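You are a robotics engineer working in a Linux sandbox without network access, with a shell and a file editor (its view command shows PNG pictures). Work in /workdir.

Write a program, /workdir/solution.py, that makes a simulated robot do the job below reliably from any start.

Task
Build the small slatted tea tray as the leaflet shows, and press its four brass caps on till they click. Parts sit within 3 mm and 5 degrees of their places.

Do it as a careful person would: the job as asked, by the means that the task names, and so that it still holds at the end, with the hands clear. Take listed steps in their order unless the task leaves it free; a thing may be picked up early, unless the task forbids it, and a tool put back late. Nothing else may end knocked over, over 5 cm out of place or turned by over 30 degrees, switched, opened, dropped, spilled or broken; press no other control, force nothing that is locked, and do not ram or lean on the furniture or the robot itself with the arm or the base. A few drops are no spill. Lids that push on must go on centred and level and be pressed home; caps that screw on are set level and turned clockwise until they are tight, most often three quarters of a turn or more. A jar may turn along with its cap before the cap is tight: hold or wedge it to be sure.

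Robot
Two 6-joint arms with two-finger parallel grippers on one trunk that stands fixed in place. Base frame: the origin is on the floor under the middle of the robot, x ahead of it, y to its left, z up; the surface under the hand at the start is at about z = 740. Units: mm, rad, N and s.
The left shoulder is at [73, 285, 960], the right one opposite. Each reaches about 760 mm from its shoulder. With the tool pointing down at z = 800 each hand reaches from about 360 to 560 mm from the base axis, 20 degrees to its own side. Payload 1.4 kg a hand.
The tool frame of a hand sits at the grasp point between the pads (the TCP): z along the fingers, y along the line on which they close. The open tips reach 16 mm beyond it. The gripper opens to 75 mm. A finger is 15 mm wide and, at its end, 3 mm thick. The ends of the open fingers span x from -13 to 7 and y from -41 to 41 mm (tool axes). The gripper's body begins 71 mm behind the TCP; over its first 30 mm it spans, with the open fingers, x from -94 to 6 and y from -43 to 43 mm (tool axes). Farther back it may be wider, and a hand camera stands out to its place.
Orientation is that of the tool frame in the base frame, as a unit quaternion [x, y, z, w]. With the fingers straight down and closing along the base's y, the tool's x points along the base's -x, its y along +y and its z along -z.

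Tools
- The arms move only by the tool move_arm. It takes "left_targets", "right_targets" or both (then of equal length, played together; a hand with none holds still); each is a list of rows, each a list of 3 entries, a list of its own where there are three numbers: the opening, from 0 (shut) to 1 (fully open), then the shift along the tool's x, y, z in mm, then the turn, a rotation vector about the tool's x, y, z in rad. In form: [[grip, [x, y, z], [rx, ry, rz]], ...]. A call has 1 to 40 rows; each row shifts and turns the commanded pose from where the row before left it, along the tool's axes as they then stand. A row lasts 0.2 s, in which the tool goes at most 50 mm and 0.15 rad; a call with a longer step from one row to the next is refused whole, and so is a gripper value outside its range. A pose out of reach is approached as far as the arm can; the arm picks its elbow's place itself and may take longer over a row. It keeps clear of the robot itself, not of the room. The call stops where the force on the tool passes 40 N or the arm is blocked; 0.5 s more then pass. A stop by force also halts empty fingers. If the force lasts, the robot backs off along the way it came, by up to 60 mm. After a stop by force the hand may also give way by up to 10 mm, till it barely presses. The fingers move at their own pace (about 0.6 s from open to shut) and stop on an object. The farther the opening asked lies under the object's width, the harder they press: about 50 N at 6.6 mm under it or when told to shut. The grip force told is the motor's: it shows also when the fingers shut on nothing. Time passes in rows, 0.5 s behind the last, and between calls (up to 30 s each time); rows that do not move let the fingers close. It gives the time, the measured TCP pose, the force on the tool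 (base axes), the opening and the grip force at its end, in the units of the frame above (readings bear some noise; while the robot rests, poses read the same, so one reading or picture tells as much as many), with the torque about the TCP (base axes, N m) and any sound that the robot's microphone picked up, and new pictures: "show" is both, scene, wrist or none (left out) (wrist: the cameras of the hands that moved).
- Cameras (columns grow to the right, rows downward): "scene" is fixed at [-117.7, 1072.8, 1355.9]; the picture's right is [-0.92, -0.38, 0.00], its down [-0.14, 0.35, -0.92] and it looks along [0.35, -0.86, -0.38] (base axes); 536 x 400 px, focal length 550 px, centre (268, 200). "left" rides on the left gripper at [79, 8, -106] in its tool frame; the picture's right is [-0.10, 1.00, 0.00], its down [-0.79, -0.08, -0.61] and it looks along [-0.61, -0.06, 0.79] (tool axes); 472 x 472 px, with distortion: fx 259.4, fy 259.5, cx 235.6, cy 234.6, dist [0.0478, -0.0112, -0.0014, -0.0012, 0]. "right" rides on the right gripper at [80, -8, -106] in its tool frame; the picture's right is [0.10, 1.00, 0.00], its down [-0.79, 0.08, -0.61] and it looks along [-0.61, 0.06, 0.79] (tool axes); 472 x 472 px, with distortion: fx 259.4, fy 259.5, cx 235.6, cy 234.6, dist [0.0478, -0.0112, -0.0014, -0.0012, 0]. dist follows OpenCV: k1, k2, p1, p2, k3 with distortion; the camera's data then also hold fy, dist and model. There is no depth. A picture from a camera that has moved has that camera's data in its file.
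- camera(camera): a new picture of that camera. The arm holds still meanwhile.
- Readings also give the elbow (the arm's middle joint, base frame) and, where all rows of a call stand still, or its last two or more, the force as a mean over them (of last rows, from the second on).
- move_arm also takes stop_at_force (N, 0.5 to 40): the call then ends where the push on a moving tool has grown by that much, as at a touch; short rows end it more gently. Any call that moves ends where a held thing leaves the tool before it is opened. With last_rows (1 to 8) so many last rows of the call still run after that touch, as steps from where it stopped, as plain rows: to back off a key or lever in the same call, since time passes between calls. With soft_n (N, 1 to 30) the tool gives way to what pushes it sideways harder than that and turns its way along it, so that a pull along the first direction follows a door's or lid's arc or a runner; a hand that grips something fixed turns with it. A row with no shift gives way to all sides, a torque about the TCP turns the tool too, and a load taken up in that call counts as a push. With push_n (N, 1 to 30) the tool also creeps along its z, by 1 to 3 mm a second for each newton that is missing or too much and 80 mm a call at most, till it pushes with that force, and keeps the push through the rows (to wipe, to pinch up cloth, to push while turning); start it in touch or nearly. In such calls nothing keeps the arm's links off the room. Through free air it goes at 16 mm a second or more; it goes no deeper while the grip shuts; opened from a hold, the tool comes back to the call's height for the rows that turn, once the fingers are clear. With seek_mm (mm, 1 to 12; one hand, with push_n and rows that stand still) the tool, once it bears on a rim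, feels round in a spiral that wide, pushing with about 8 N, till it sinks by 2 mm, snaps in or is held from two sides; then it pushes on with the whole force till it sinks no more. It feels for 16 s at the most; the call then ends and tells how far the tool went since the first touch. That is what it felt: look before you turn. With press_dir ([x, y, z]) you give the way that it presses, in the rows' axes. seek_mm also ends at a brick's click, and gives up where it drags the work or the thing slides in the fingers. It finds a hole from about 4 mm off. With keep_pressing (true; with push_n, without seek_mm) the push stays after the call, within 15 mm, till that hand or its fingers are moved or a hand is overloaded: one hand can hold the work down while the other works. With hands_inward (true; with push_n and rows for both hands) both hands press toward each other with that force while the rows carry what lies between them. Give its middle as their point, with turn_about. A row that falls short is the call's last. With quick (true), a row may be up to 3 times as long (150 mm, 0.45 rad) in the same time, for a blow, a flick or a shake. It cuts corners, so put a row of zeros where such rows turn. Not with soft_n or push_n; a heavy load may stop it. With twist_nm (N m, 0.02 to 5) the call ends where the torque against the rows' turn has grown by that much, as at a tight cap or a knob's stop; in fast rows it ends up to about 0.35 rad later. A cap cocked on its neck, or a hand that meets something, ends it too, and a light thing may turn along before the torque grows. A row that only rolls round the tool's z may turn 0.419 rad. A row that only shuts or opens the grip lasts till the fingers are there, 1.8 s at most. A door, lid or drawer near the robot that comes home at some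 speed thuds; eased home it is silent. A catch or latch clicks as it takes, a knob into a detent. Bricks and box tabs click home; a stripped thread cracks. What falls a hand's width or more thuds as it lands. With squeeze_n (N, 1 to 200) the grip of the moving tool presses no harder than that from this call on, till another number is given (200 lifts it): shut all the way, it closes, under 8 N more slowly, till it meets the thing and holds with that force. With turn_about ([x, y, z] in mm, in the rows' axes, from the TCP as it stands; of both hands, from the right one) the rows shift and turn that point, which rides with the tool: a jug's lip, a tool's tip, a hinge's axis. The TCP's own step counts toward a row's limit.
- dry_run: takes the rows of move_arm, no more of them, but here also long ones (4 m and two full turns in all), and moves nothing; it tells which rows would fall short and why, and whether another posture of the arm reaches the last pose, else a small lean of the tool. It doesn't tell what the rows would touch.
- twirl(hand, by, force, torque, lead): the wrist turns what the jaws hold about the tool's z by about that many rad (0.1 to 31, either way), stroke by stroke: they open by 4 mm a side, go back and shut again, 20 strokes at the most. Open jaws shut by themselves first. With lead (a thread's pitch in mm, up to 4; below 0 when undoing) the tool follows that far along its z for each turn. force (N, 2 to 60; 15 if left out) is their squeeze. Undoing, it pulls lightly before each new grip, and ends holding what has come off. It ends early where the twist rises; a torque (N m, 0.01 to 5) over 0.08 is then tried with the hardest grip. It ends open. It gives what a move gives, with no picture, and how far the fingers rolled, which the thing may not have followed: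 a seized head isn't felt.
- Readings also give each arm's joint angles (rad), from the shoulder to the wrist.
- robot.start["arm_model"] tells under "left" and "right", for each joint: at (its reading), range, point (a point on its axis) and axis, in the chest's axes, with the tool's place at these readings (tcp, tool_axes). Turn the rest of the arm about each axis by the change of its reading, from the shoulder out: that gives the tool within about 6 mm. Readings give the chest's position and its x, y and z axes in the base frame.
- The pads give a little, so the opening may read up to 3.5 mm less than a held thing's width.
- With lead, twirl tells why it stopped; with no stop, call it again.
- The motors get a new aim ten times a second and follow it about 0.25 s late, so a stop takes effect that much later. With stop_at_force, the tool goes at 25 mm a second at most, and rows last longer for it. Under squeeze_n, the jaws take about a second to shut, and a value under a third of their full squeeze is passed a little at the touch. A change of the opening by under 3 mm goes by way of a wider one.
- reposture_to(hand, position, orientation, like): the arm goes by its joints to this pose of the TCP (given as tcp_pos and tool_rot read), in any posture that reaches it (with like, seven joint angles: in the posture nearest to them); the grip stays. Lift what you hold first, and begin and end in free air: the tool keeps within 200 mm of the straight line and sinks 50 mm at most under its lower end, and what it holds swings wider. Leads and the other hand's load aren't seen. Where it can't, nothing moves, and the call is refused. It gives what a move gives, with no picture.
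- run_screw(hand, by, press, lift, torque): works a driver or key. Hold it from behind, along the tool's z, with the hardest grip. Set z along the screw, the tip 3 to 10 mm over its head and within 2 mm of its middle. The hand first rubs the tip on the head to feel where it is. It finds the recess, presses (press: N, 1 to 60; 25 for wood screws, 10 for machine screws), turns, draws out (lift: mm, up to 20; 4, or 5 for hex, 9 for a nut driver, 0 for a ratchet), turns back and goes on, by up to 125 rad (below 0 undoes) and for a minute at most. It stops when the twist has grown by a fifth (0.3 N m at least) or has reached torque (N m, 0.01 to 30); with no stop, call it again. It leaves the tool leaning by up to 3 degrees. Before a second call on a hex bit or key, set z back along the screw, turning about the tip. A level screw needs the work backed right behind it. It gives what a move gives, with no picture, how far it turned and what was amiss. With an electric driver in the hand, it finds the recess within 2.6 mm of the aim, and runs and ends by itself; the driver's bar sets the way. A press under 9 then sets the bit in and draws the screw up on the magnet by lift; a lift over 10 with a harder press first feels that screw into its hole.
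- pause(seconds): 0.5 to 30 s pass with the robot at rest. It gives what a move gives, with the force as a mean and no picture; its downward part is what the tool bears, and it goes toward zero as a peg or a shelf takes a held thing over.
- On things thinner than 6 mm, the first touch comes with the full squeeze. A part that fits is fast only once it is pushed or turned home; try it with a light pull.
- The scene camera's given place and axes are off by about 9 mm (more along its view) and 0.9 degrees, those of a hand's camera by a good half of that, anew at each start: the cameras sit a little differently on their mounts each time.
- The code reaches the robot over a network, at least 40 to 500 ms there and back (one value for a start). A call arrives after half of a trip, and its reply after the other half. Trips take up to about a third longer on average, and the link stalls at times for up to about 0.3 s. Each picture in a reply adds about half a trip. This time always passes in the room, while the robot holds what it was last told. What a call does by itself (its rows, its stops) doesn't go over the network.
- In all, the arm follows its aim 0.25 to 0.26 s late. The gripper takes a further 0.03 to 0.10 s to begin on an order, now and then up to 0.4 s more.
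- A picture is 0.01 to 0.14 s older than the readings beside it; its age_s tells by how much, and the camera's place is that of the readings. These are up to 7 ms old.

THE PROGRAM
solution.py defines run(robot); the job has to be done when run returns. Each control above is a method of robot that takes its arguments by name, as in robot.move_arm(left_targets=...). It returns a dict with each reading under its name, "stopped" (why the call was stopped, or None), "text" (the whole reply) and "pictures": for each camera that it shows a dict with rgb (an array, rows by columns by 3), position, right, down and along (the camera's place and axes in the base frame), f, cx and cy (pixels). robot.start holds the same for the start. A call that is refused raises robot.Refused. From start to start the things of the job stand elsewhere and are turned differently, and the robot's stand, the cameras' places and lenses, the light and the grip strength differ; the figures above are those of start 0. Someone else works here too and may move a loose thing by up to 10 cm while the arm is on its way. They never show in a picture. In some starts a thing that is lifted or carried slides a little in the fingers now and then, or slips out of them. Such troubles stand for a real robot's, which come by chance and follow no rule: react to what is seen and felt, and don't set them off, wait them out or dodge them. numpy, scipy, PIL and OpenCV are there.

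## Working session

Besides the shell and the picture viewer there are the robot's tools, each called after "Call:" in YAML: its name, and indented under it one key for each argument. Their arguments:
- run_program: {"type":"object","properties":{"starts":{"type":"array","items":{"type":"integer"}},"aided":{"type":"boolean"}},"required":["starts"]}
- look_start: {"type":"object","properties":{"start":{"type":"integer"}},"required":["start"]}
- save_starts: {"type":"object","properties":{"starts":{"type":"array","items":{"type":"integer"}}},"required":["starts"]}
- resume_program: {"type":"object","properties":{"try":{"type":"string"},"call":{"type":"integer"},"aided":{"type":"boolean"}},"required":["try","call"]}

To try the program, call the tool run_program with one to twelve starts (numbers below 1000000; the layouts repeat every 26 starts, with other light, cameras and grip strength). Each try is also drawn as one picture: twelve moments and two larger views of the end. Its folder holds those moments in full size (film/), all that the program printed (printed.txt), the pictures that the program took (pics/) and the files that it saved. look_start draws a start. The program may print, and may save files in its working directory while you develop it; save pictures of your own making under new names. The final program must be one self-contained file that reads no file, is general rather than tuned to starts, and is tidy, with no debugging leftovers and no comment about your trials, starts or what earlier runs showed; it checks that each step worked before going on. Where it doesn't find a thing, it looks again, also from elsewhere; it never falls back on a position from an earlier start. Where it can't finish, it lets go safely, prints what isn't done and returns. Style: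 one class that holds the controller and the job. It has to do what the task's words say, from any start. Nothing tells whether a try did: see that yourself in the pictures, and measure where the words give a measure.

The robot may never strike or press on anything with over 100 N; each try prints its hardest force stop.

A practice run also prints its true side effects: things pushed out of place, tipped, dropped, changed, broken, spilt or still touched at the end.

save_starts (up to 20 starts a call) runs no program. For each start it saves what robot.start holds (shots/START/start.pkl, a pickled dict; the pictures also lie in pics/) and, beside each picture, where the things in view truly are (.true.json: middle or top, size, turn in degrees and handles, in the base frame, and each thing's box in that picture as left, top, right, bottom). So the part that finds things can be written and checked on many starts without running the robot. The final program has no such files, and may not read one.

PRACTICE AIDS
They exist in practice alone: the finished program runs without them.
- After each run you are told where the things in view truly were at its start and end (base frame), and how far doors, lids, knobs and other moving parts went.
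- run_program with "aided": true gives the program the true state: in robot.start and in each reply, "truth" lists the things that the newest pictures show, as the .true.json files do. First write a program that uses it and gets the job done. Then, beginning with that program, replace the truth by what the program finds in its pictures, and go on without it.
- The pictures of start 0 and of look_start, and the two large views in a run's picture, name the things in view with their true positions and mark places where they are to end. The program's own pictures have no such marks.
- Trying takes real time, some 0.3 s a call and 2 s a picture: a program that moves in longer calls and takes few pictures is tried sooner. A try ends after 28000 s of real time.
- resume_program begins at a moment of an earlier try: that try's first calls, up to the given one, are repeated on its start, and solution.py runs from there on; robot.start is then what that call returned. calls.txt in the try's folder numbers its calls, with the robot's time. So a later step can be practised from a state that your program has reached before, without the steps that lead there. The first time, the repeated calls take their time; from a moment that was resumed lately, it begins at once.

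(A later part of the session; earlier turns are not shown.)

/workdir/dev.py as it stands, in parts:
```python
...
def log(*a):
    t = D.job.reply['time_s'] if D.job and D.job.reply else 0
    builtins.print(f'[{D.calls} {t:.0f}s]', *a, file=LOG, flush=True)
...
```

```bash
cd /workdir && cut -c1-220 runs/025_start2/log.txt | head -90
```

```text
[50 160s] STOCK pan[544, -335, 740]:0.93 slat[310, 274, 746]:1.07 slat[439, 273, 747]:1.06 slat[354, 274, 746]:1.05 rail[307, -304, 744]:1.05 slat[266, 275, 746]:0.97 rail[410, -168, 740]:0.97 slat[482, 275, 746]:0.96 be
[50 160s] frame [456.5  10.1 739.9] 98.4
[50 160s] GRASP pan right cost 0.1 direct True at [ 544.2 -334.8  739.6] tool [-0.9  0.  22.7] lean -6.0 side 0.0
[52 179s]   v39 loose pan mer 0.94 sup 0.90 col 0.99 n 72 moved [-3.6  1.1 10.1] [-0.7 -0.3 -0.1] sd [0.3 0.1 0.2] | err [ 1.6 -2.3  2.2] 
[54 182s]   v40 loose pan mer 0.96 sup 0.94 col 0.99 n 70 moved [ 0.5 -0.1 -0.4] [ 0.3 -0.2 -0.2] sd [0.2 0.  0.1] | err [ 2.1 -2.2  1.8] 
[58 189s]   closed 11.2 hold [0.2 0.1 1. ] [ 0.6 -0.2 -0. ]
[59 191s]   v41 held pan mer 1.00 sup 1.00 col 0.99 n 47 moved [ 0.1 -0.4  0. ] [-1.1 -0.  -0. ] sd [0.2 0.1 0.1] | err [ 1.4 -2.6  3.1] 
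[59 191s]   picked True tips 6.8
[59 191s] INSERT pan [0.  0.  7.5] q [0.71, 1.05, 0.9, 1.08, 0.14, 0.95]
[60 195s]   v42 held pan mer 0.87 sup 0.81 col 0.96 n 47 moved [ 0.1 -0.  -0. ] [ 0.   0.1 -0.1] sd [0.2 0.1 0.1] | err [ 1.   3.  -0.3] 
[60 195s]   v42 frame frame mer 0.97 sup 0.95 col 0.86 n 37 moved [ 1.3 -0.7 -1.1] [0.1 0.1 0.1] sd [1.2 0.9 1.1] | err [ 2.1  3.5 -1.1] 
[63 200s]   v43 held pan mer 0.93 sup 0.90 col 0.88 n 47 moved [-0.1  0.   0. ] [ 0.2 -0.1 -0. ] sd [0.2 0.1 0.1] | err [2.4 3.4 0.3] 
[63 200s]   v43 frame frame mer 0.86 sup 0.94 col 0.53 n 52 moved [3.5 0.3 4. ] [ 3.1  0.3 -0.3] sd [0.9 0.  0.1] | err [3.1 7.4 2.8] 
[67 210s]   enter pan #0 shift [ 2.4 -0.8] depth 1.9 F [2. 1. 5.]
[70 214s]   v44 held pan mer 0.91 sup 0.95 col 0.75 n 47 moved [ 0.2 -0.1 -0. ] [-0.3 -1.1 -0.1] sd [0.2 0.1 0.1] | err [4.7 4.7 2.2] 
[70 214s]   v44 frame frame mer 0.81 sup 0.96 col 0.38 n 52 moved [ 0.3 -1.2  3.4] [ 0.3 -0.6  0.3] sd [0.2 0.  0.1] | err [3.6 7.6 6.2] 
[74 223s]   enter pan #1 shift [-4.1  5.7] depth 4.7 F [5. 6. 2.]
[77 228s]   v45 held pan mer 0.96 sup 0.95 col 0.87 n 47 moved [ 0.8  0.4 -0. ] [ 0.5 -2.2  0. ] sd [0.3 0.1 0.1] | err [7.2 5.9 3.2] 
[77 228s]   v45 frame frame mer 0.59 sup 0.77 col 0.18 n 51 moved [-3.4 -3.1 -4.1] [ 3.6 -0.8 -0.5] sd [3.7 0.1 0.1] | err [10.   3.5  1.7] BAD
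[77 228s] PRINT Setback: the frame is not where it was
[77 228s]    at observe_frame:1396 < insert:1672 < fetch:1784 < fill_seats:1805 < build:1819
[78 230s] PUT DOWN pan
[79 238s]   v46 held pan mer 1.00 sup 1.00 col 0.98 n 47 moved [-0.1  0.  -0.1] [ 0.4 -0.1  0. ] sd [0.2 0.1 0.1] | err [23.2 -9.4 21.4] 
[84 247s]   v47 loose pan mer 0.88 sup 0.82 col 1.00 n 81 moved [ 1.9 -2.9 11.1] [ 0.4 -0.3 -0. ] sd [0.3 0.1 0.2] | err [ 9.9 -7.9 11.6] 
[85 249s] LOOK ROUND
[104 322s] STOCK pan[543, -450, 739]:0.91 slat[309, 274, 746]:1.07 slat[438, 273, 746]:1.07 slat[353, 274, 746]:1.05 rail[306, -305, 745]:1.04 slat[265, 274, 745]:0.95 bearer[632, 306, 747]:0.93 slat[395, 274, 747]:0.92 
[104 322s] frame [455.2  12.7 737.5] 99.0
[104 322s] PRINT Setback: no hand can take a slat to its seat
[104 322s]    at plan:1492 < fetch:1776 < bring_frame_near:1794 < build:1818
[105 336s] LOOK ROUND
[124 409s] STOCK pan[543, -450, 738]:0.91 slat[439, 273, 746]:1.07 slat[310, 273, 746]:1.07 rail[307, -304, 744]:1.04 slat[353, 273, 746]:1.04 slat[266, 274, 745]:0.96 slat[395, 274, 747]:0.92 cap[375, -359, 746]:0.92 ra
[124 409s] frame [454.9  12.2 737.4] 99.0
[124 409s] GRASP pan right cost 0.6 direct True at [ 543.5 -450.4  738.5] tool [-2.8  0.  23.1] lean -18.0 side 0.0
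[125 423s]   v84 loose pan mer 0.96 sup 0.95 col 0.99 n 78 moved [-2.6  1.8  4.9] [-0.3  0.6 -0. ] sd [0.3 0.1 0.2] | err [ 0.6 -4.8  3.9] 
[128 428s]   v85 loose pan mer 0.98 sup 0.97 col 1.00 n 75 moved [ 0.5  0.2 -0.2] [ 0.5 -0.5 -0.2] sd [0.3 0.  0.1] | err [ 1.  -4.5  3.6] 
[134 439s]   closed 11.3 hold [0.6 0.1 0.5] [ 0.5  0.1 -0.1]
[135 441s]   v86 held pan mer 1.00 sup 1.00 col 0.97 n 50 moved [ 0.7 -0.6 -0.3] [-1.4  0.1 -0.2] sd [0.3 0.1 0.1] | err [ 1.  -4.5  4.6] 
[135 441s]   picked True tips 7.5
[135 441s] INSERT pan [0.  0.  7.5] q [0.64, 0.93, 1.14, 0.88, 0.33, 1.01]
[136 446s]   v87 held pan mer 0.96 sup 0.97 col 0.84 n 50 moved [-0.3 -0.   0.1] [-0.1  0.2  0.1] sd [0.3 0.1 0.1] | err [ 1.1  2.6 -0.2] 
[136 446s]   v87 frame frame mer 0.94 sup 0.91 col 0.85 n 33 moved [ 0.6 -1.3  0.6] [ 0.   0.  -0.1] sd [1.4 0.9 1.1] | err [ 1.1  3.1 -2. ] 
[139 451s]   v88 held pan mer 0.93 sup 0.98 col 0.74 n 50 moved [ 0.3  0.1 -0.1] [ 0.1 -0.1 -0.1] sd [0.3 0.1 0.1] | err [ 1.   3.3 -0.2] 
[139 451s]   v88 frame frame mer 0.82 sup 0.91 col 0.48 n 61 moved [0.3 0.6 3.4] [ 0.7  0.  -0.2] sd [0.2 0.1 0.1] | err [0.8 3.3 1.4] 
[141 455s]   enter pan #0 shift [-0.8  0.8] depth 4.9 F [2. 0. 6.]
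[144 459s]   v89 held pan mer 0.88 sup 0.91 col 0.72 n 50 moved [0.3 0.6 0.1] [ 1.3 -0.  -0.1] sd [0.4 0.1 0.1] | err [ 0.5  3.4 -0.2] 
[144 459s]   v89 frame frame mer 0.73 sup 0.81 col 0.43 n 56 moved [-8.4  3.8  6.2] [ 1.4  0.2 -0. ] sd [2.9 0.1 0.2] | err [-0.8 -5.3  7.6] 
[148 468s]   enter pan #1 shift [ 0.8 -0.7] depth -0.6 F [-1.  0. 11.]
[151 472s]   v90 held pan mer 0.90 sup 0.94 col 0.75 n 50 moved [-2.  -0.7  0.1] [-1.2  5.7 -0.1] sd [0.4 0.1 0.1] | err [ 1.7  2.7 -0.2] 
[151 472s]   v90 frame frame mer 0.72 sup 0.85 col 0.36 n 69 moved [ 5.7 -0.4  2.5] [-0.1  3.5 -2.2] sd [1.  0.1 0.1] | err [-1.5  2.5 10. ] 
[155 480s]   enter pan #2 shift [-1.3  0.7] depth 9.7 F [2. 1. 4.]
[159 488s]   v91 held pan mer 0.83 sup 0.87 col 0.67 n 50 moved [0.3 0.5 0.1] [ 0.9 -0.3  0.1] sd [0.4 0.1 0.1] | err [ 0.9  3.4 -0.3] 
[159 488s]   v91 frame frame mer 0.76 sup 0.86 col 0.42 n 58 moved [-18.3   5.6   5.1] [-0.  -0.4  0. ] sd [2.2 0.1 0.2] | err [ -4.8 -16.2  16.5] 
[161 492s]   enter pan #3 shift [-1.1  0.9] depth 5.5 F [3. 2. 5.]
[164 496s]   v92 held pan mer 0.96 sup 0.94 col 0.94 n 50 moved [-0.3  0.1  0. ] [ 0.5  0.9 -0.1] sd [0.4 0.1 0.1] | err [ 1.4  3.  -0.9] 
[164 496s]   v92 frame frame mer 0.60 sup 0.90 col 0.00 n 50 moved [11.6  3.7  7.2] [-0.6  0.5 -0.3] sd [4.  0.2 0.2] | err [-10.   -4.4  23.1] BAD
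[164 496s] PRINT Setback: the frame is not where it was
[164 496s]    at observe_frame:1396 < insert:1672 < fetch:1784 < fill_seats:1805 < build:1819
[165 498s] PUT DOWN pan
[165 498s] PRINT While putting down: there is no spot for the pan
[168 504s] LOOK ROUND
[187 577s] STOCK slat[309, 274, 746]:1.07 slat[439, 273, 746]:1.07 slat[353, 274, 746]:1.07 rail[306, -305, 745]:1.04 slat[265, 274, 746]:0.95 cap[375, -359, 744]:0.94 slat[395, 273, 747]:0.92 rail[409, -168, 743]:0.91 c
[187 577s] frame [454.4  12.3 738.2] 98.8
[187 577s] PRINT Setback: no pan is in sight
[187 577s]    at fill_seats:1804 < build:1819
[189 594s] PRINT Not done. Still to be set in: pan, bearer, bearer, slat, slat, slat, slat, slat, slat, rail, rail, cap, cap, cap, cap
[189 594s] MEM 705 cpu 55
[189 594s] PRINT filled --------------- 594.1 189 {'pan': 6}
```

```bash
cd /workdir && ls -l --time-style=full-iso runs/025_start22/{v039.jpg,log.txt,film.png} runs/025_start8/{v039.jpg,log.txt} runs/025_start2/{v039.jpg,log.txt} solution.py; cat mont.py; python3 mont.py 2 runs/025_start2/v042.jpg runs/025_start2/v043.jpg runs/025_start2/v087.jpg runs/025_start2/v088.jpg
```

```text
-rw-r--r-- 1 agent agent    7517 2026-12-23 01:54:30.595342107 +0000 runs/025_start2/log.txt
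-rw-r--r-- 1 agent agent   46013 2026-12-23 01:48:58.102495113 +0000 runs/025_start2/v039.jpg
-rw-r--r-- 1 agent agent 1422371 1970-01-01 00:00:00.000000000 +0000 runs/025_start22/film.png
-rw-r--r-- 1 agent agent   42557 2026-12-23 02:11:46.171374125 +0000 runs/025_start22/log.txt
-rw-r--r-- 1 agent agent   41360 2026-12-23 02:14:06.011378449 +0000 runs/025_start8/log.txt
-rw-r--r-- 1 agent agent   59067 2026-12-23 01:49:01.327459472 +0000 runs/025_start8/v039.jpg
-rw-r--r-- 1 agent agent  104237 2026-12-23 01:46:18.190126644 +0000 solution.py
import sys,cv2,numpy as np
def mont(ims,cols,scale=1,out='v/a.png',labels=None):
    ims=[cv2.resize(i,None,fx=scale,fy=scale,interpolation=cv2.INTER_CUBIC if scale>1 else cv2.INTER_AREA) if scale!=1 else i.copy() for i in ims]
    H=max(i.shape[0] for i in ims);W=max(i.shape[1] for i in ims)
    ims=[cv2.copyMakeBorder(i,0,H-i.shape[0],0,W-i.shape[1],cv2.BORDER_CONSTANT) for i in ims]
    if labels:
        for i,l in zip(ims,labels): cv2.putText(i,str(l),(3,14),0,0.45,(0,0,0),3); cv2.putText(i,str(l),(3,14),0,0.45,(0,255,255),1)
    while len(ims)%cols: ims.append(np.zeros_like(ims[0]))
    cv2.imwrite(out,np.vstack([np.hstack(ims[r*cols:(r+1)*cols]) for r in range(len(ims)//cols)]))
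if __name__=='__main__':
    cols=int(sys.argv[1]);sc=float(sys.argv[2])
    mont([cv2.imread(f) for f in sys.argv[3:]],cols,sc,labels=[f.split('/')[-1][:-4] for f in sys.argv[3:]])ls: cannot access 'runs/025_start22/v039.jpg': No such file or directory
Traceback (most recent call last):
  File "/workdir/mont.py", line 11, in <module>
    cols=int(sys.argv[1]);sc=float(sys.argv[2])
                             ~~~~~^^^^^^^^^^^^^
ValueError: could not convert string to float: 'runs/025_start2/v042.jpg'
```

```bash
cd /workdir && python3 mont.py 2 0.8 runs/025_start2/v042.jpg runs/025_start2/v043.jpg runs/025_start2/v087.jpg runs/025_start2/v088.jpg; ls runs/025_start22 | head -20
```

```text
calls.txt
film
film.png
log.txt
pics
printed.txt
solution.py
v043.jpg
v044.jpg
v045.jpg
v046.jpg
v047.jpg
v048.jpg
v049.jpg
v050.jpg
v051.jpg
v052.jpg
v053.jpg
v054.jpg
v055.jpg
```

View /workdir/v/a.png

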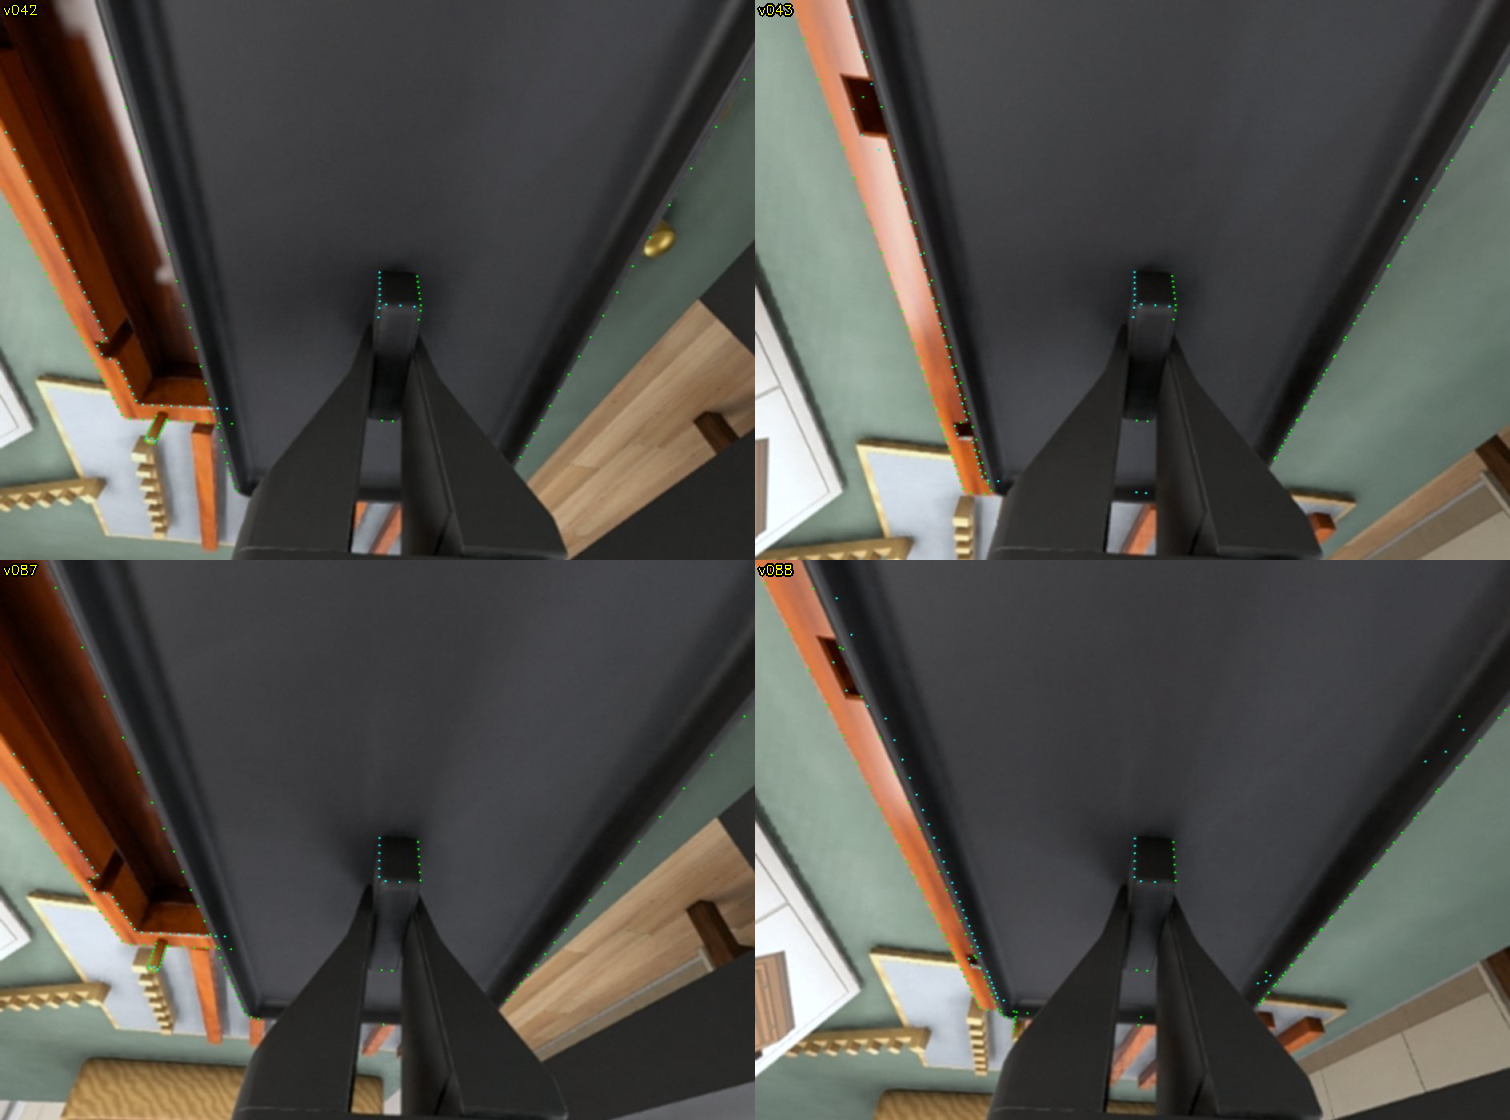

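```bash
cd /workdir && cat > lg.sh <<'EOF'
#!/bin/bash
# lg.sh run_start [from to] : compact log
f=runs/$1/log.txt
grep -v " loose \| held \| frame frame\| shows [a-z]* mer\|closed\|picked True\|inserted True\|MARK\|shows .* True" $f | cut -c1-${W:-150} | sed -n "${2:-1},${3:-400}p"
EOF
chmod +x lg.sh; ./lg.sh 025_start8
```

```text
[50 169s] STOCK pan[538, -260, 753]:0.76 slat[529, 272, 747]:1.07 slat[313, 271, 746]:1.07 slat[356, 272, 746]:1.07 slat[399, 271, 747]:1.03 slat[443,
[50 169s] frame [400.6   4.5 740.2] 125.0
[50 169s] GRASP pan right cost 0.0 direct True at [ 538.2 -260.2  752.6] tool [ 0.   0.  22.3] lean 0.0 side 0.0
[61 207s] INSERT pan [0.  0.  7.5] q [0.85, 0.86, 1.27, 0.96, -0.03, 1.32]
[69 226s]   enter pan #0 shift [ 1.9 -0.3] depth 14.3 F [0. 0. 1.]
[70 229s]   release at [1.5 0.4 0.1] [-0.   0.2 -0.2]
[72 232s] GRASP bearer left cost 1.4 direct True at [578.6  45.6 740.2] tool [23.8  1.6 20.6] lean -18.0 side 8.0
[81 257s] INSERT bearer [60.  0. 23.] q [-0.75, 0.57, 1.76, 0.75, 0.27, 1.42]
[89 283s]   enter bearer #0 shift [-2.1 -0.2] depth 5.0 F [ 1. -3.  5.]
[94 299s]   enter bearer #1 shift [-1.7 -0.8] depth 12.6 F [-1. -1.  2.]
[95 301s]   release at [-2.  -0.6  1.2] [-0.1  0.3 -0.1]
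[97 304s] GRASP bearer left cost 2.0 direct True at [627.3 359.9 748.5] tool [ 0.   3.1 19.9] lean 0.0 side 16.0
[105 324s] INSERT bearer [-60.   0.  23.] q [-0.81, 1.05, 0.92, 1.16, -0.05, -1.64]
[113 349s]   enter bearer #0 shift [-2.2 -0.8] depth 10.3 F [-4.  6. -0.]
[114 351s]   release at [2.4 0.4 1. ] [-22.1  10.7 178.2]
[116 354s] GRASP slat left cost 0.0 direct True at [529.2 272.3 747.3] tool [-25.    0.   21.3] lean 0.0 side 0.0
[125 378s] INSERT slat [  0.  -52.5  32. ] q [-0.61, 0.96, 1.09, 1.07, -0.04, -0.28]
[131 397s]   enter slat #0 shift [0.  0.2] depth 13.8 F [ 2. -3.  3.]
[132 398s]   release at [ 0.3 -0.6  1. ] [  54.7  -64.1 -159. ]
[134 402s] GRASP slat left cost 0.0 direct True at [313.  271.  746.4] tool [-25.    0.   21.3] lean 0.0 side 0.0
[141 419s] INSERT slat [ 0.  52.5 32. ] q [-0.82, 0.85, 1.31, 0.97, -0.03, -0.06]
[149 442s]   enter slat #0 shift [-1.3  1.2] depth 13.3 F [-2.  1.  3.]
[150 443s]   release at [ 0.9 -1.7  1.8] [  16.   -16.5 -178.3]
[152 447s] GRASP slat left cost 0.0 direct True at [355.9 271.7 745.9] tool [-25.    0.   21.3] lean 0.0 side 0.0
[160 466s] INSERT slat [  0.  -31.5  32. ] q [-0.64, 0.93, 1.15, 1.05, -0.03, -0.24]
[166 485s]   enter slat #0 shift [-1.1 -0.1] depth 12.0 F [-1. -0.  4.]
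[167 486s]   release at [ 0.9 -0.5  2.4] [ 66.6 -98.2 135.3]
[169 489s] GRASP slat left cost 0.0 direct True at [399.5 271.5 746.5] tool [-25.    0.   21.3] lean 0.0 side 0.0
[177 509s] INSERT slat [ 0.  31.5 32. ] q [-0.79, 0.85, 1.3, 0.98, 0.01, -0.1]
[184 530s]   enter slat #0 shift [-1.   0.9] depth 14.2 F [ 0. -1.  4.]
[185 531s]   release at [ 0.8 -1.4  1.7] [  13.   -19.1 -178.3]
[187 534s] GRASP slat left cost 0.0 direct True at [443.  271.7 747. ] tool [-25.    0.   21.3] lean 0.0 side 0.0
[196 556s] INSERT slat [  0.  -10.5  32. ] q [-0.67, 0.92, 1.18, 1.04, -0.07, -0.22]
[203 578s]   enter slat #0 shift [-0.8 -0.3] depth 14.1 F [ 1. -2.  4.]
[204 579s]   release at [0.2 0.1 1.7] [  11.8  -13.3 -178.9]
[206 583s] GRASP slat left cost 0.0 direct True at [486.3 273.  746.4] tool [-25.    0.   21.3] lean 0.0 side 0.0
[214 602s] INSERT slat [ 0.  10.5 32. ] q [-0.72, 0.87, 1.26, 0.99, -0.04, -0.16]
[222 626s]   enter slat #0 shift [-1.1  1.1] depth 13.7 F [-1.  0.  3.]
[223 627s]   release at [ 0.8 -1.7  1.3] [  21.3  -24.3 -177. ]
[225 630s] GRASP rail right cost 0.3 direct True at [ 441.4 -237.4  746.3] tool [-1.9  0.  18. ] lean -12.0 side 0.0
[235 656s] INSERT rail [107.   0.  46.] q [0.99, 0.91, 1.09, 0.9, -0.14, -0.38]
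[242 676s]   enter rail #0 shift [1.2 0.6] depth 13.1 F [ 0. -1.  3.]
[243 677s]   release at [-2.  -0.7 -0.3] [ 25.1 177.7 -14.2]
[245 681s] GRASP rail right cost 0.2 direct True at [ 380.2 -263.7  746.7] tool [-0.9  0.  17.7] lean -6.0 side 0.0
[253 699s] INSERT rail [-107.    0.   46.] q [0.52, 0.88, 1.16, 0.94, -0.01, 0.07]
[259 717s]   enter rail #0 shift [ 0.6 -1.4] depth 12.7 F [2. 1. 1.]
[260 718s]   release at [-0.8  3.2 -0.2] [  2.8   9.  179.4]
[266 745s] IDENTIFY cap [ 283.  -404.4  740.3] 0.0 | err [ 2.1 -2.5  0.3]
[266 745s] GRASP cap right cost 0.0 direct True at [ 283.  -404.4  740.3] tool [ 0.   0.  18.3] lean 0.0 side 0.0
[273 763s] INSERT cap [107.  52.  58.] q [1.12, 0.85, 1.22, 1.05, -0.07, 1.04]
[279 782s]   enter cap #0 shift [0.5 0.2] depth 6.4 F [-0.  1.  1.]
[282 788s]   press False
[287 801s]   enter cap #1 shift [ 0.2 -0.1] depth 5.4 F [0. 1. 3.]
[290 806s]   press False
[297 824s]   enter cap #2 shift [0.8 0.2] depth 8.0 F [1. 1. 2.]
[301 832s]   press False
[306 845s]   enter cap #3 shift [-0.7  0.3] depth 8.3 F [1. 2. 2.]
[310 852s]   press False
[317 870s]   enter cap #4 shift [0.5 0.2] depth 7.0 F [-2. -4.  1.]
[321 877s]   press False
[326 891s]   enter cap #5 shift [ 1.9 -2. ] depth 2.7 F [1. 4. 8.]
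[330 898s]   press False
[335 911s]   enter cap #6 shift [ 4.3 -0.9] depth 2.0 F [-1.  2.  4.]
[339 919s]   press False
[345 934s]   enter cap #7 shift [-2.5 -0.6] depth 2.2 F [-0. -1.  4.]
[348 938s] TEXT heard: snap
[349 940s] TEXT heard: pop
[349 942s]   press False
[350 943s] PRINT Setback: the cap does not go in
[350 943s]    at insert:1689 < fetch:1784 < fill_seats:1805 < build:1819
[351 945s] PUT DOWN cap
[357 958s] LOOK ROUND
[376 1032s] STOCK cap[350, -260, 744]:0.90 cap[284, -71, 739]:0.86 cap[439, -408, 737]:0.84 cap[332, -411, 742]:0.77
[376 1032s] frame [403.7   9.6 736.7] 124.8
[381 1064s] IDENTIFY cap [ 333.6 -410.6  741.1] 0.0 | err [ 3.6 -3.6  1.1]
[385 1092s] IDENTIFY cap [ 345.1 -258.2  747.6] -0.0 | err [-0.9 -1.1 -0.4]
[389 1117s] IDENTIFY cap [282.8 -67.3 738.5] 0.0 | err [-2.1 -0.3 -1.5]
[389 1117s] GRASP cap left cost 0.0 direct True at [282.8 -67.3 738.5] tool [-0.7  0.7 18.7] lean -6.0 side 0.0
[400 1150s] INSERT cap [107.  52.  58.] q [-0.82, 0.37, 2.02, 0.75, -0.15, -1.64]
[406 1168s]   enter cap #0 shift [ 0.2 -1.9] depth 2.9 F [-0.  1.  6.]
[409 1174s]   press False
[414 1187s]   enter cap #1 shift [-0.1 -1.1] depth 3.2 F [-1.  1.  6.]
[417 1193s]   press False
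[423 1208s]   enter cap #2 shift [ 1.5 -0.7] depth 3.8 F [-1.  0.  5.]
[427 1216s]   press False
[432 1229s]   enter cap #3 shift [-1.7 -0.4] depth 3.8 F [-0.  0.  5.]
[436 1236s]   press False
[441 1249s]   enter cap #4 shift [-0.1  0.4] depth 4.0 F [-0. -1.  5.]
[445 1257s]   press False
[451 1272s]   enter cap #5 shift [ 0.  -0.5] depth 4.1 F [ 0. -1.  6.]
[455 1280s]   press False
[461 1295s]   enter cap #6 shift [ 3.9 -0.7] depth 5.4 F [-1. -0.  2.]
[463 1297s] TEXT heard: snap
[464 1301s]   press True
[464 1301s]   release at [-0.3  5.3 -2.3] [ 0.3 -0.  89.8]
[466 1304s] GRASP cap right cost 0.0 direct True at [ 345.1 -258.2  747.6] tool [ 0.   0.  18.3] lean 0.0 side 0.0
[475 1328s] INSERT cap [-107.   52.   58.] q [0.41, 0.62, 1.64, 0.85, -0.03, -1.64]
[481 1346s]   enter cap #0 shift [ 1.7 -1.6] depth 6.4 F [1. 0. 2.]
[482 1346s] TEXT heard: snap
[483 1350s]   press True
[483 1350s]   release at [-3.4  1.8 -0.6] [  0.8   0.2 164.9]
[485 1353s]   shows cap [-107.   52.   58.] False
[486 1357s]   v172 med frame mer 0.88 sup 0.82 col 0.95 n 396 moved [ 3.  -0.  -0.4] [0.  0.3 0.3] sd [0.3 0.1 0.1] | err [-0.8 -0.6  0.2] 
[490 1377s] IDENTIFY cap [ 437.6 -404.7  740.8] -0.0 | err [ 3.4 -2.   0.8]
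[490 1377s] GRASP cap right cost 0.4 direct True at [ 437.6 -404.7  740.8] tool [ 0.9  0.  17.7] lean 6.0 side 0.0
[498 1398s] INSERT cap [-107.  -52.   58.] q [0.4, 0.97, 1.05, 1.07, 0.13, -1.9]
[499 1402s]   inserted False
[499 1402s] PUT DOWN cap
[504 1414s] GRASP cap right cost 0.4 direct True at [ 465.9 -177.2  745.4] tool [ 0.9  0.2 17.7] lean 6.0 side 0.0
[513 1432s] INSERT cap [-107.  -52.   58.] q [0.41, 1.04, 0.9, 1.16, 0.09, -1.64]
[521 1455s]   enter cap #0 shift [ 1.3 -1.2] depth 8.8 F [ 1. -1.  1.]
[524 1458s] TEXT heard: snap
[524 1460s]   press True
[524 1460s]   release at [-3.3  1.4 -1.5] [  0.9   0.2 164.9]
[526 1464s] GRASP cap right cost 0.8 direct True at [ 333.6 -410.6  741.1] tool [-2.8  0.  19.1] lean -18.0 side 0.0
[535 1485s] INSERT cap [107. -52.  58.] q [0.94, 1.04, 0.85, 0.89, -0.06, -0.09]
[543 1509s]   enter cap #0 shift [1.1 2. ] depth 2.4 F [2. 4. 6.]
[546 1514s]   press False
[552 1530s]   enter cap #1 shift [0.2 0.7] depth 2.6 F [-0.  0.  5.]
[555 1536s]   press False
[562 1553s]   enter cap #2 shift [2.4 0.7] depth 4.4 F [-2. -4.  2.]
[563 1553s] TEXT heard: snap
[564 1557s]   press True
[564 1557s]   release at [ 1.7 -3.5 -0.7] [ -0.   -0.2 -75.4]
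[567 1565s]   v197 med frame mer 0.91 sup 0.87 col 0.97 n 447 moved [-0.3  0.9 -0.7] [ 0.1 -0.   0.1] sd [0.3 0.1 0.1] | err [-1.1  0.3  0.3] 
[567 1565s]   shows cap [107.  52.  58.] False
[567 1565s]   shows cap [107. -52.  58.] False
[568 1569s]   v198 med frame mer 0.84 sup 0.76 col 0.97 n 460 moved [-1.9 -0.2 -0.6] [-0.   0.2  0.1] sd [0.2 0.1 0.1] | err [ 0.  -1.1 -0.3] 
[568 1569s]   shows cap [107.  52.  58.] False
[568 1569s]   shows cap [107. -52.  58.] False
[569 1574s]   v199 med frame mer 0.88 sup 0.82 col 0.95 n 647 moved [ 1.3 -0.5  1.1] [0.2 0.  0.1] sd [0.1 0.1 0.1] | err [-0.1  0.3  0.8] 
[569 1574s]   shows cap [107.  52.  58.] False
[570 1580s]   v200 med frame mer 0.89 sup 0.83 col 0.93 n 424 moved [-0.5  0.5  0. ] [ 0.1  0.1 -0.2] sd [0.1 0.1 0.1] | err [-0.3 -0.5  0.8] 
[570 1580s]   shows cap [107.  52.  58.] False
[571 1585s]   v201 med frame mer 0.89 sup 0.83 col 0.92 n 536 moved [ 0.8 -0.1 -1.3] [ 0.3 -0.1  0.2] sd [0.1 0.1 0.1] | err [-0.5  0.2 -0.4] 
[571 1585s]   shows cap [107.  52.  58.] False
[571 1585s] PRINT Setback: a cap has come off
[571 1585s]    at inspect:1811 < build:1820
[572 1588s] LOOK ROUND
[591 1664s] STOCK 
[591 1664s] frame [403.3   9.  736. ] 124.7
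[591 1664s] PRINT Setback: no cap is in sight
[591 1664s]    at fill_seats:1804 < build:1819
[592 1673s] LOOK ROUND
[611 1747s] STOCK cap[448, -110, 743]:0.50
[611 1747s] frame [403.4   9.8 735.5] 124.8
[615 1772s] IDENTIFY fallen cap [ 448.1 -110.1  741.9] -120.0 | err [ 27.1  -0.1 -55.1]
[615 1772s] GRASP fallen cap right cost 23.4 direct True at [ 448.1 -110.1  741.9] tool [ 7.3 18.8 22.9] lean -23.0 side 48.0
[616 1779s] PRINT Setback: the fallen cap is not where it was
[616 1779s]    at observe_loose:1391 < grasp:1540 < pick:1560 < fetch:1780 < fill_seats:1805 < build:1819
[618 1786s] PRINT Not done. Still to be set in: cap
[618 1786s] MEM 698 cpu 97
[618 1786s] PRINT filled pbbssssssrr-ccc 1786.0 618 {'pan': 1, 'bearer': 3, 'slat': 6, 'rail': 2, 'cap': 20}
```

```bash
cd /workdir && sed -n '/^\[266 /,/^\[350 /p' runs/025_start8/log.txt | cut -c1-190; python3 mont.py 3 0.6 runs/025_start8/v{107,108,109,110,111,112}.jpg
```

```text
[266 745s] IDENTIFY cap [ 283.  -404.4  740.3] 0.0 | err [ 2.1 -2.5  0.3]
[266 745s] GRASP cap right cost 0.0 direct True at [ 283.  -404.4  740.3] tool [ 0.   0.  18.3] lean 0.0 side 0.0
[267 753s]   v110 loose cap mer 0.94 sup 0.91 col 0.59 n 18 moved [ 3.7 -2.8 -6.8] [ 0.4 -2.1  0. ] sd [0.9 0.2 2.5] | err [ 5.5 -5.2 -6.6] 
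[269 756s]   v111 loose cap mer 0.94 sup 0.92 col 0.71 n 20 moved [-0.2  0.3  4. ] [-0.4 -0.9 -0. ] sd [0.6 0.2 1.4] | err [ 5.1 -4.9 -2.6] 
[272 762s]   closed 14.6 hold [-0.9  0.2 -0.8] [1.  2.5 0. ]
[273 763s]   v112 held cap mer 1.00 sup 1.00 col 0.64 n 8 moved [-0.6  0.2  1.6] [0.1 0.6 0. ] sd [0.7 0.3 1.1] | err [ 3.4 -4.8 -0.2] 
[273 763s]   picked True tips 3.2
[273 763s] INSERT cap [107.  52.  58.] q [1.12, 0.85, 1.22, 1.05, -0.07, 1.04]
[274 769s]   v113 held cap mer 0.97 sup 1.00 col 0.49 n 8 moved [-0.3  0.1  0.5] [0.  0.1 0. ] sd [0.7 0.2 1. ] | err [-2.   0.8 -1. ] 
[274 769s]   v113 frame frame mer 0.91 sup 0.87 col 0.98 n 356 moved [ 2.2 -0.4 -2.4] [0.  0.  0.5] sd [0.1 0.1 0.2] | err [-0.3  0.6  0.8] 
[277 774s]   v114 held cap mer 0.91 sup 0.91 col 0.49 n 8 moved [-0.1  0.1  0.1] [0.  0.1 0. ] sd [0.5 0.2 0.7] | err [-2.4  0.6 -0.3] 
[277 774s]   v114 frame frame mer 0.91 sup 0.86 col 0.97 n 319 moved [0.2 0.5 0.1] [ 0.  -0.1 -0.1] sd [0.1 0.1 0.2] | err [-0.8  0.5  0.9] 
[279 782s]   enter cap #0 shift [0.5 0.2] depth 6.4 F [-0.  1.  1.]
[282 788s]   press False
[285 793s]   v115 held cap mer 0.94 sup 0.97 col 0.50 n 8 moved [-0.   0.   0.1] [ 0.  0. -0.] sd [0.5 0.2 0.7] | err [-3.   0.1 -0.2] 
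[285 793s]   v115 frame frame mer 0.91 sup 0.86 col 0.98 n 322 moved [ 0.4  0.1 -0.3] [ 0.1 -0.   0.1] sd [0.1 0.1 0.2] | err [-1.   0.8  0.6] 
[287 801s]   enter cap #1 shift [ 0.2 -0.1] depth 5.4 F [0. 1. 3.]
[290 806s]   press False
[293 811s]   v116 held cap mer 0.84 sup 0.81 col 0.49 n 8 moved [-0.  0.  0.] [ 0. -0.  0.] sd [0.5 0.2 0.7] | err [-3.   0.5 -0.8] 
[293 811s]   v116 frame frame mer 0.90 sup 0.86 col 0.97 n 312 moved [-0.4  0.1 -0.1] [ 0.1 -0.  -0. ] sd [0.1 0.1 0.2] | err [-0.8  0.4  0.5] 
[297 824s]   enter cap #2 shift [0.8 0.2] depth 8.0 F [1. 1. 2.]
[301 832s]   press False
[304 836s]   v117 held cap mer 0.88 sup 0.86 col 0.50 n 8 moved [-0.1 -0.   0.1] [-0.  0. -0.] sd [0.5 0.2 0.7] | err [-2.8  0.1 -0.9] 
[304 836s]   v117 frame frame mer 0.91 sup 0.86 col 0.98 n 323 moved [ 0.6 -0.4 -0.1] [-0.1 -0.   0.1] sd [0.1 0.1 0.2] | err [-0.9  1.1  0.4] 
[306 845s]   enter cap #3 shift [-0.7  0.3] depth 8.3 F [1. 2. 2.]
[310 852s]   press False
[313 857s]   v118 held cap mer 0.85 sup 0.82 col 0.50 n 8 moved [ 0.1 -0.  -0. ] [-0.  -0.1  0. ] sd [0.5 0.2 0.8] | err [-3.6  1.  -0.6] 
[313 857s]   v118 frame frame mer 0.93 sup 0.89 col 0.97 n 313 moved [-0.1  0.4 -0. ] [ 0. -0. -0.] sd [0.1 0.1 0.2] | err [-1.2  0.8  0.4] 
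[317 870s]   enter cap #4 shift [0.5 0.2] depth 7.0 F [-2. -4.  1.]
[321 877s]   press False
[324 882s]   v119 held cap mer 0.84 sup 0.81 col 0.50 n 8 moved [-0. -0.  0.] [-0.  0. -0.] sd [0.5 0.2 0.7] | err [-2.9  0.7 -0.4] 
[324 882s]   v119 frame frame mer 0.90 sup 0.85 col 0.98 n 318 moved [ 0.2 -0.1  0.3] [-0.   0.  -0.1] sd [0.1 0.1 0.2] | err [-1.3  1.   0.7] 
[326 891s]   enter cap #5 shift [ 1.9 -2. ] depth 2.7 F [1. 4. 8.]
[330 898s]   press False
[333 903s]   v120 held cap mer 0.86 sup 0.84 col 0.50 n 8 moved [ 0.1 -0.  -0. ] [-0.  -0.1 -0. ] sd [0.5 0.2 0.7] | err [-3.2  1.2 -0.3] 
[333 903s]   v120 frame frame mer 0.91 sup 0.86 col 0.97 n 317 moved [ 0.2  0.  -0.3] [ 0. -0.  0.] sd [0.1 0.1 0.2] | err [-1.4  1.1  0.4] 
[335 911s]   enter cap #6 shift [ 4.3 -0.9] depth 2.0 F [-1.  2.  4.]
[339 919s]   press False
[342 923s]   v121 held cap mer 0.89 sup 0.88 col 0.50 n 8 moved [-0.  0.  0.] [-0.  0. -0.] sd [0.5 0.2 0.7] | err [-2.4  0.5 -0.8] 
[342 923s]   v121 frame frame mer 0.91 sup 0.86 col 0.97 n 319 moved [-0.2 -0.3 -0. ] [ 0. -0. -0.] sd [0.1 0.1 0.2] | err [-1.1  1.1  0.4] 
[345 934s]   enter cap #7 shift [-2.5 -0.6] depth 2.2 F [-0. -1.  4.]
[348 938s] TEXT heard: snap
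[349 940s] TEXT heard: pop
[349 942s]   press False
[350 943s] PRINT Setback: the cap does not go in[ WARN:0@0.008] global loadsave.cpp:275 findDecoder imread_('runs/025_start8/v107.jpg'): can't open/read file: check file path/integrity
[ WARN:0@0.008] global loadsave.cpp:275 findDecoder imread_('runs/025_start8/v108.jpg'): can't open/read file: check file path/integrity
[ WARN:0@0.008] global loadsave.cpp:275 findDecoder imread_('runs/025_start8/v109.jpg'): can't open/read file: check file path/integrity
Traceback (most recent call last):
  File "/workdir/mont.py", line 12, in <module>
    mont([cv2.imread(f) for f in sys.argv[3:]],cols,sc,labels=[f.split('/')[-1][:-4] for f in sys.argv[3:]])
    ~~~~^^^^^^^^^^^^^^^^^^^^^^^^^^^^^^^^^^^^^^^^^^^^^^^^^^^^^^^^^^^^^^^^^^^^^^^^^^^^^^^^^^^^^^^^^^^^^^^^^^^^
  File "/workdir/mont.py", line 3, in mont
    ims=[cv2.resize(i,None,fx=scale,fy=scale,interpolation=cv2.INTER_CUBIC if scale>1 else cv2.INTER_AREA) if scale!=1 else i.copy() for i in ims]
         ~~~~~~~~~~^^^^^^^^^^^^^^^^^^^^^^^^^^^^^^^^^^^^^^^^^^^^^^^^^^^^^^^^^^^^^^^^^^^^^^^^^^^^^^^^^^^^^^^
cv2.error: OpenCV(4.12.0) /io/opencv/modules/imgproc/src/resize.cpp:4208: error: (-215:Assertion failed) !ssize.empty() in function 'resize'
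```

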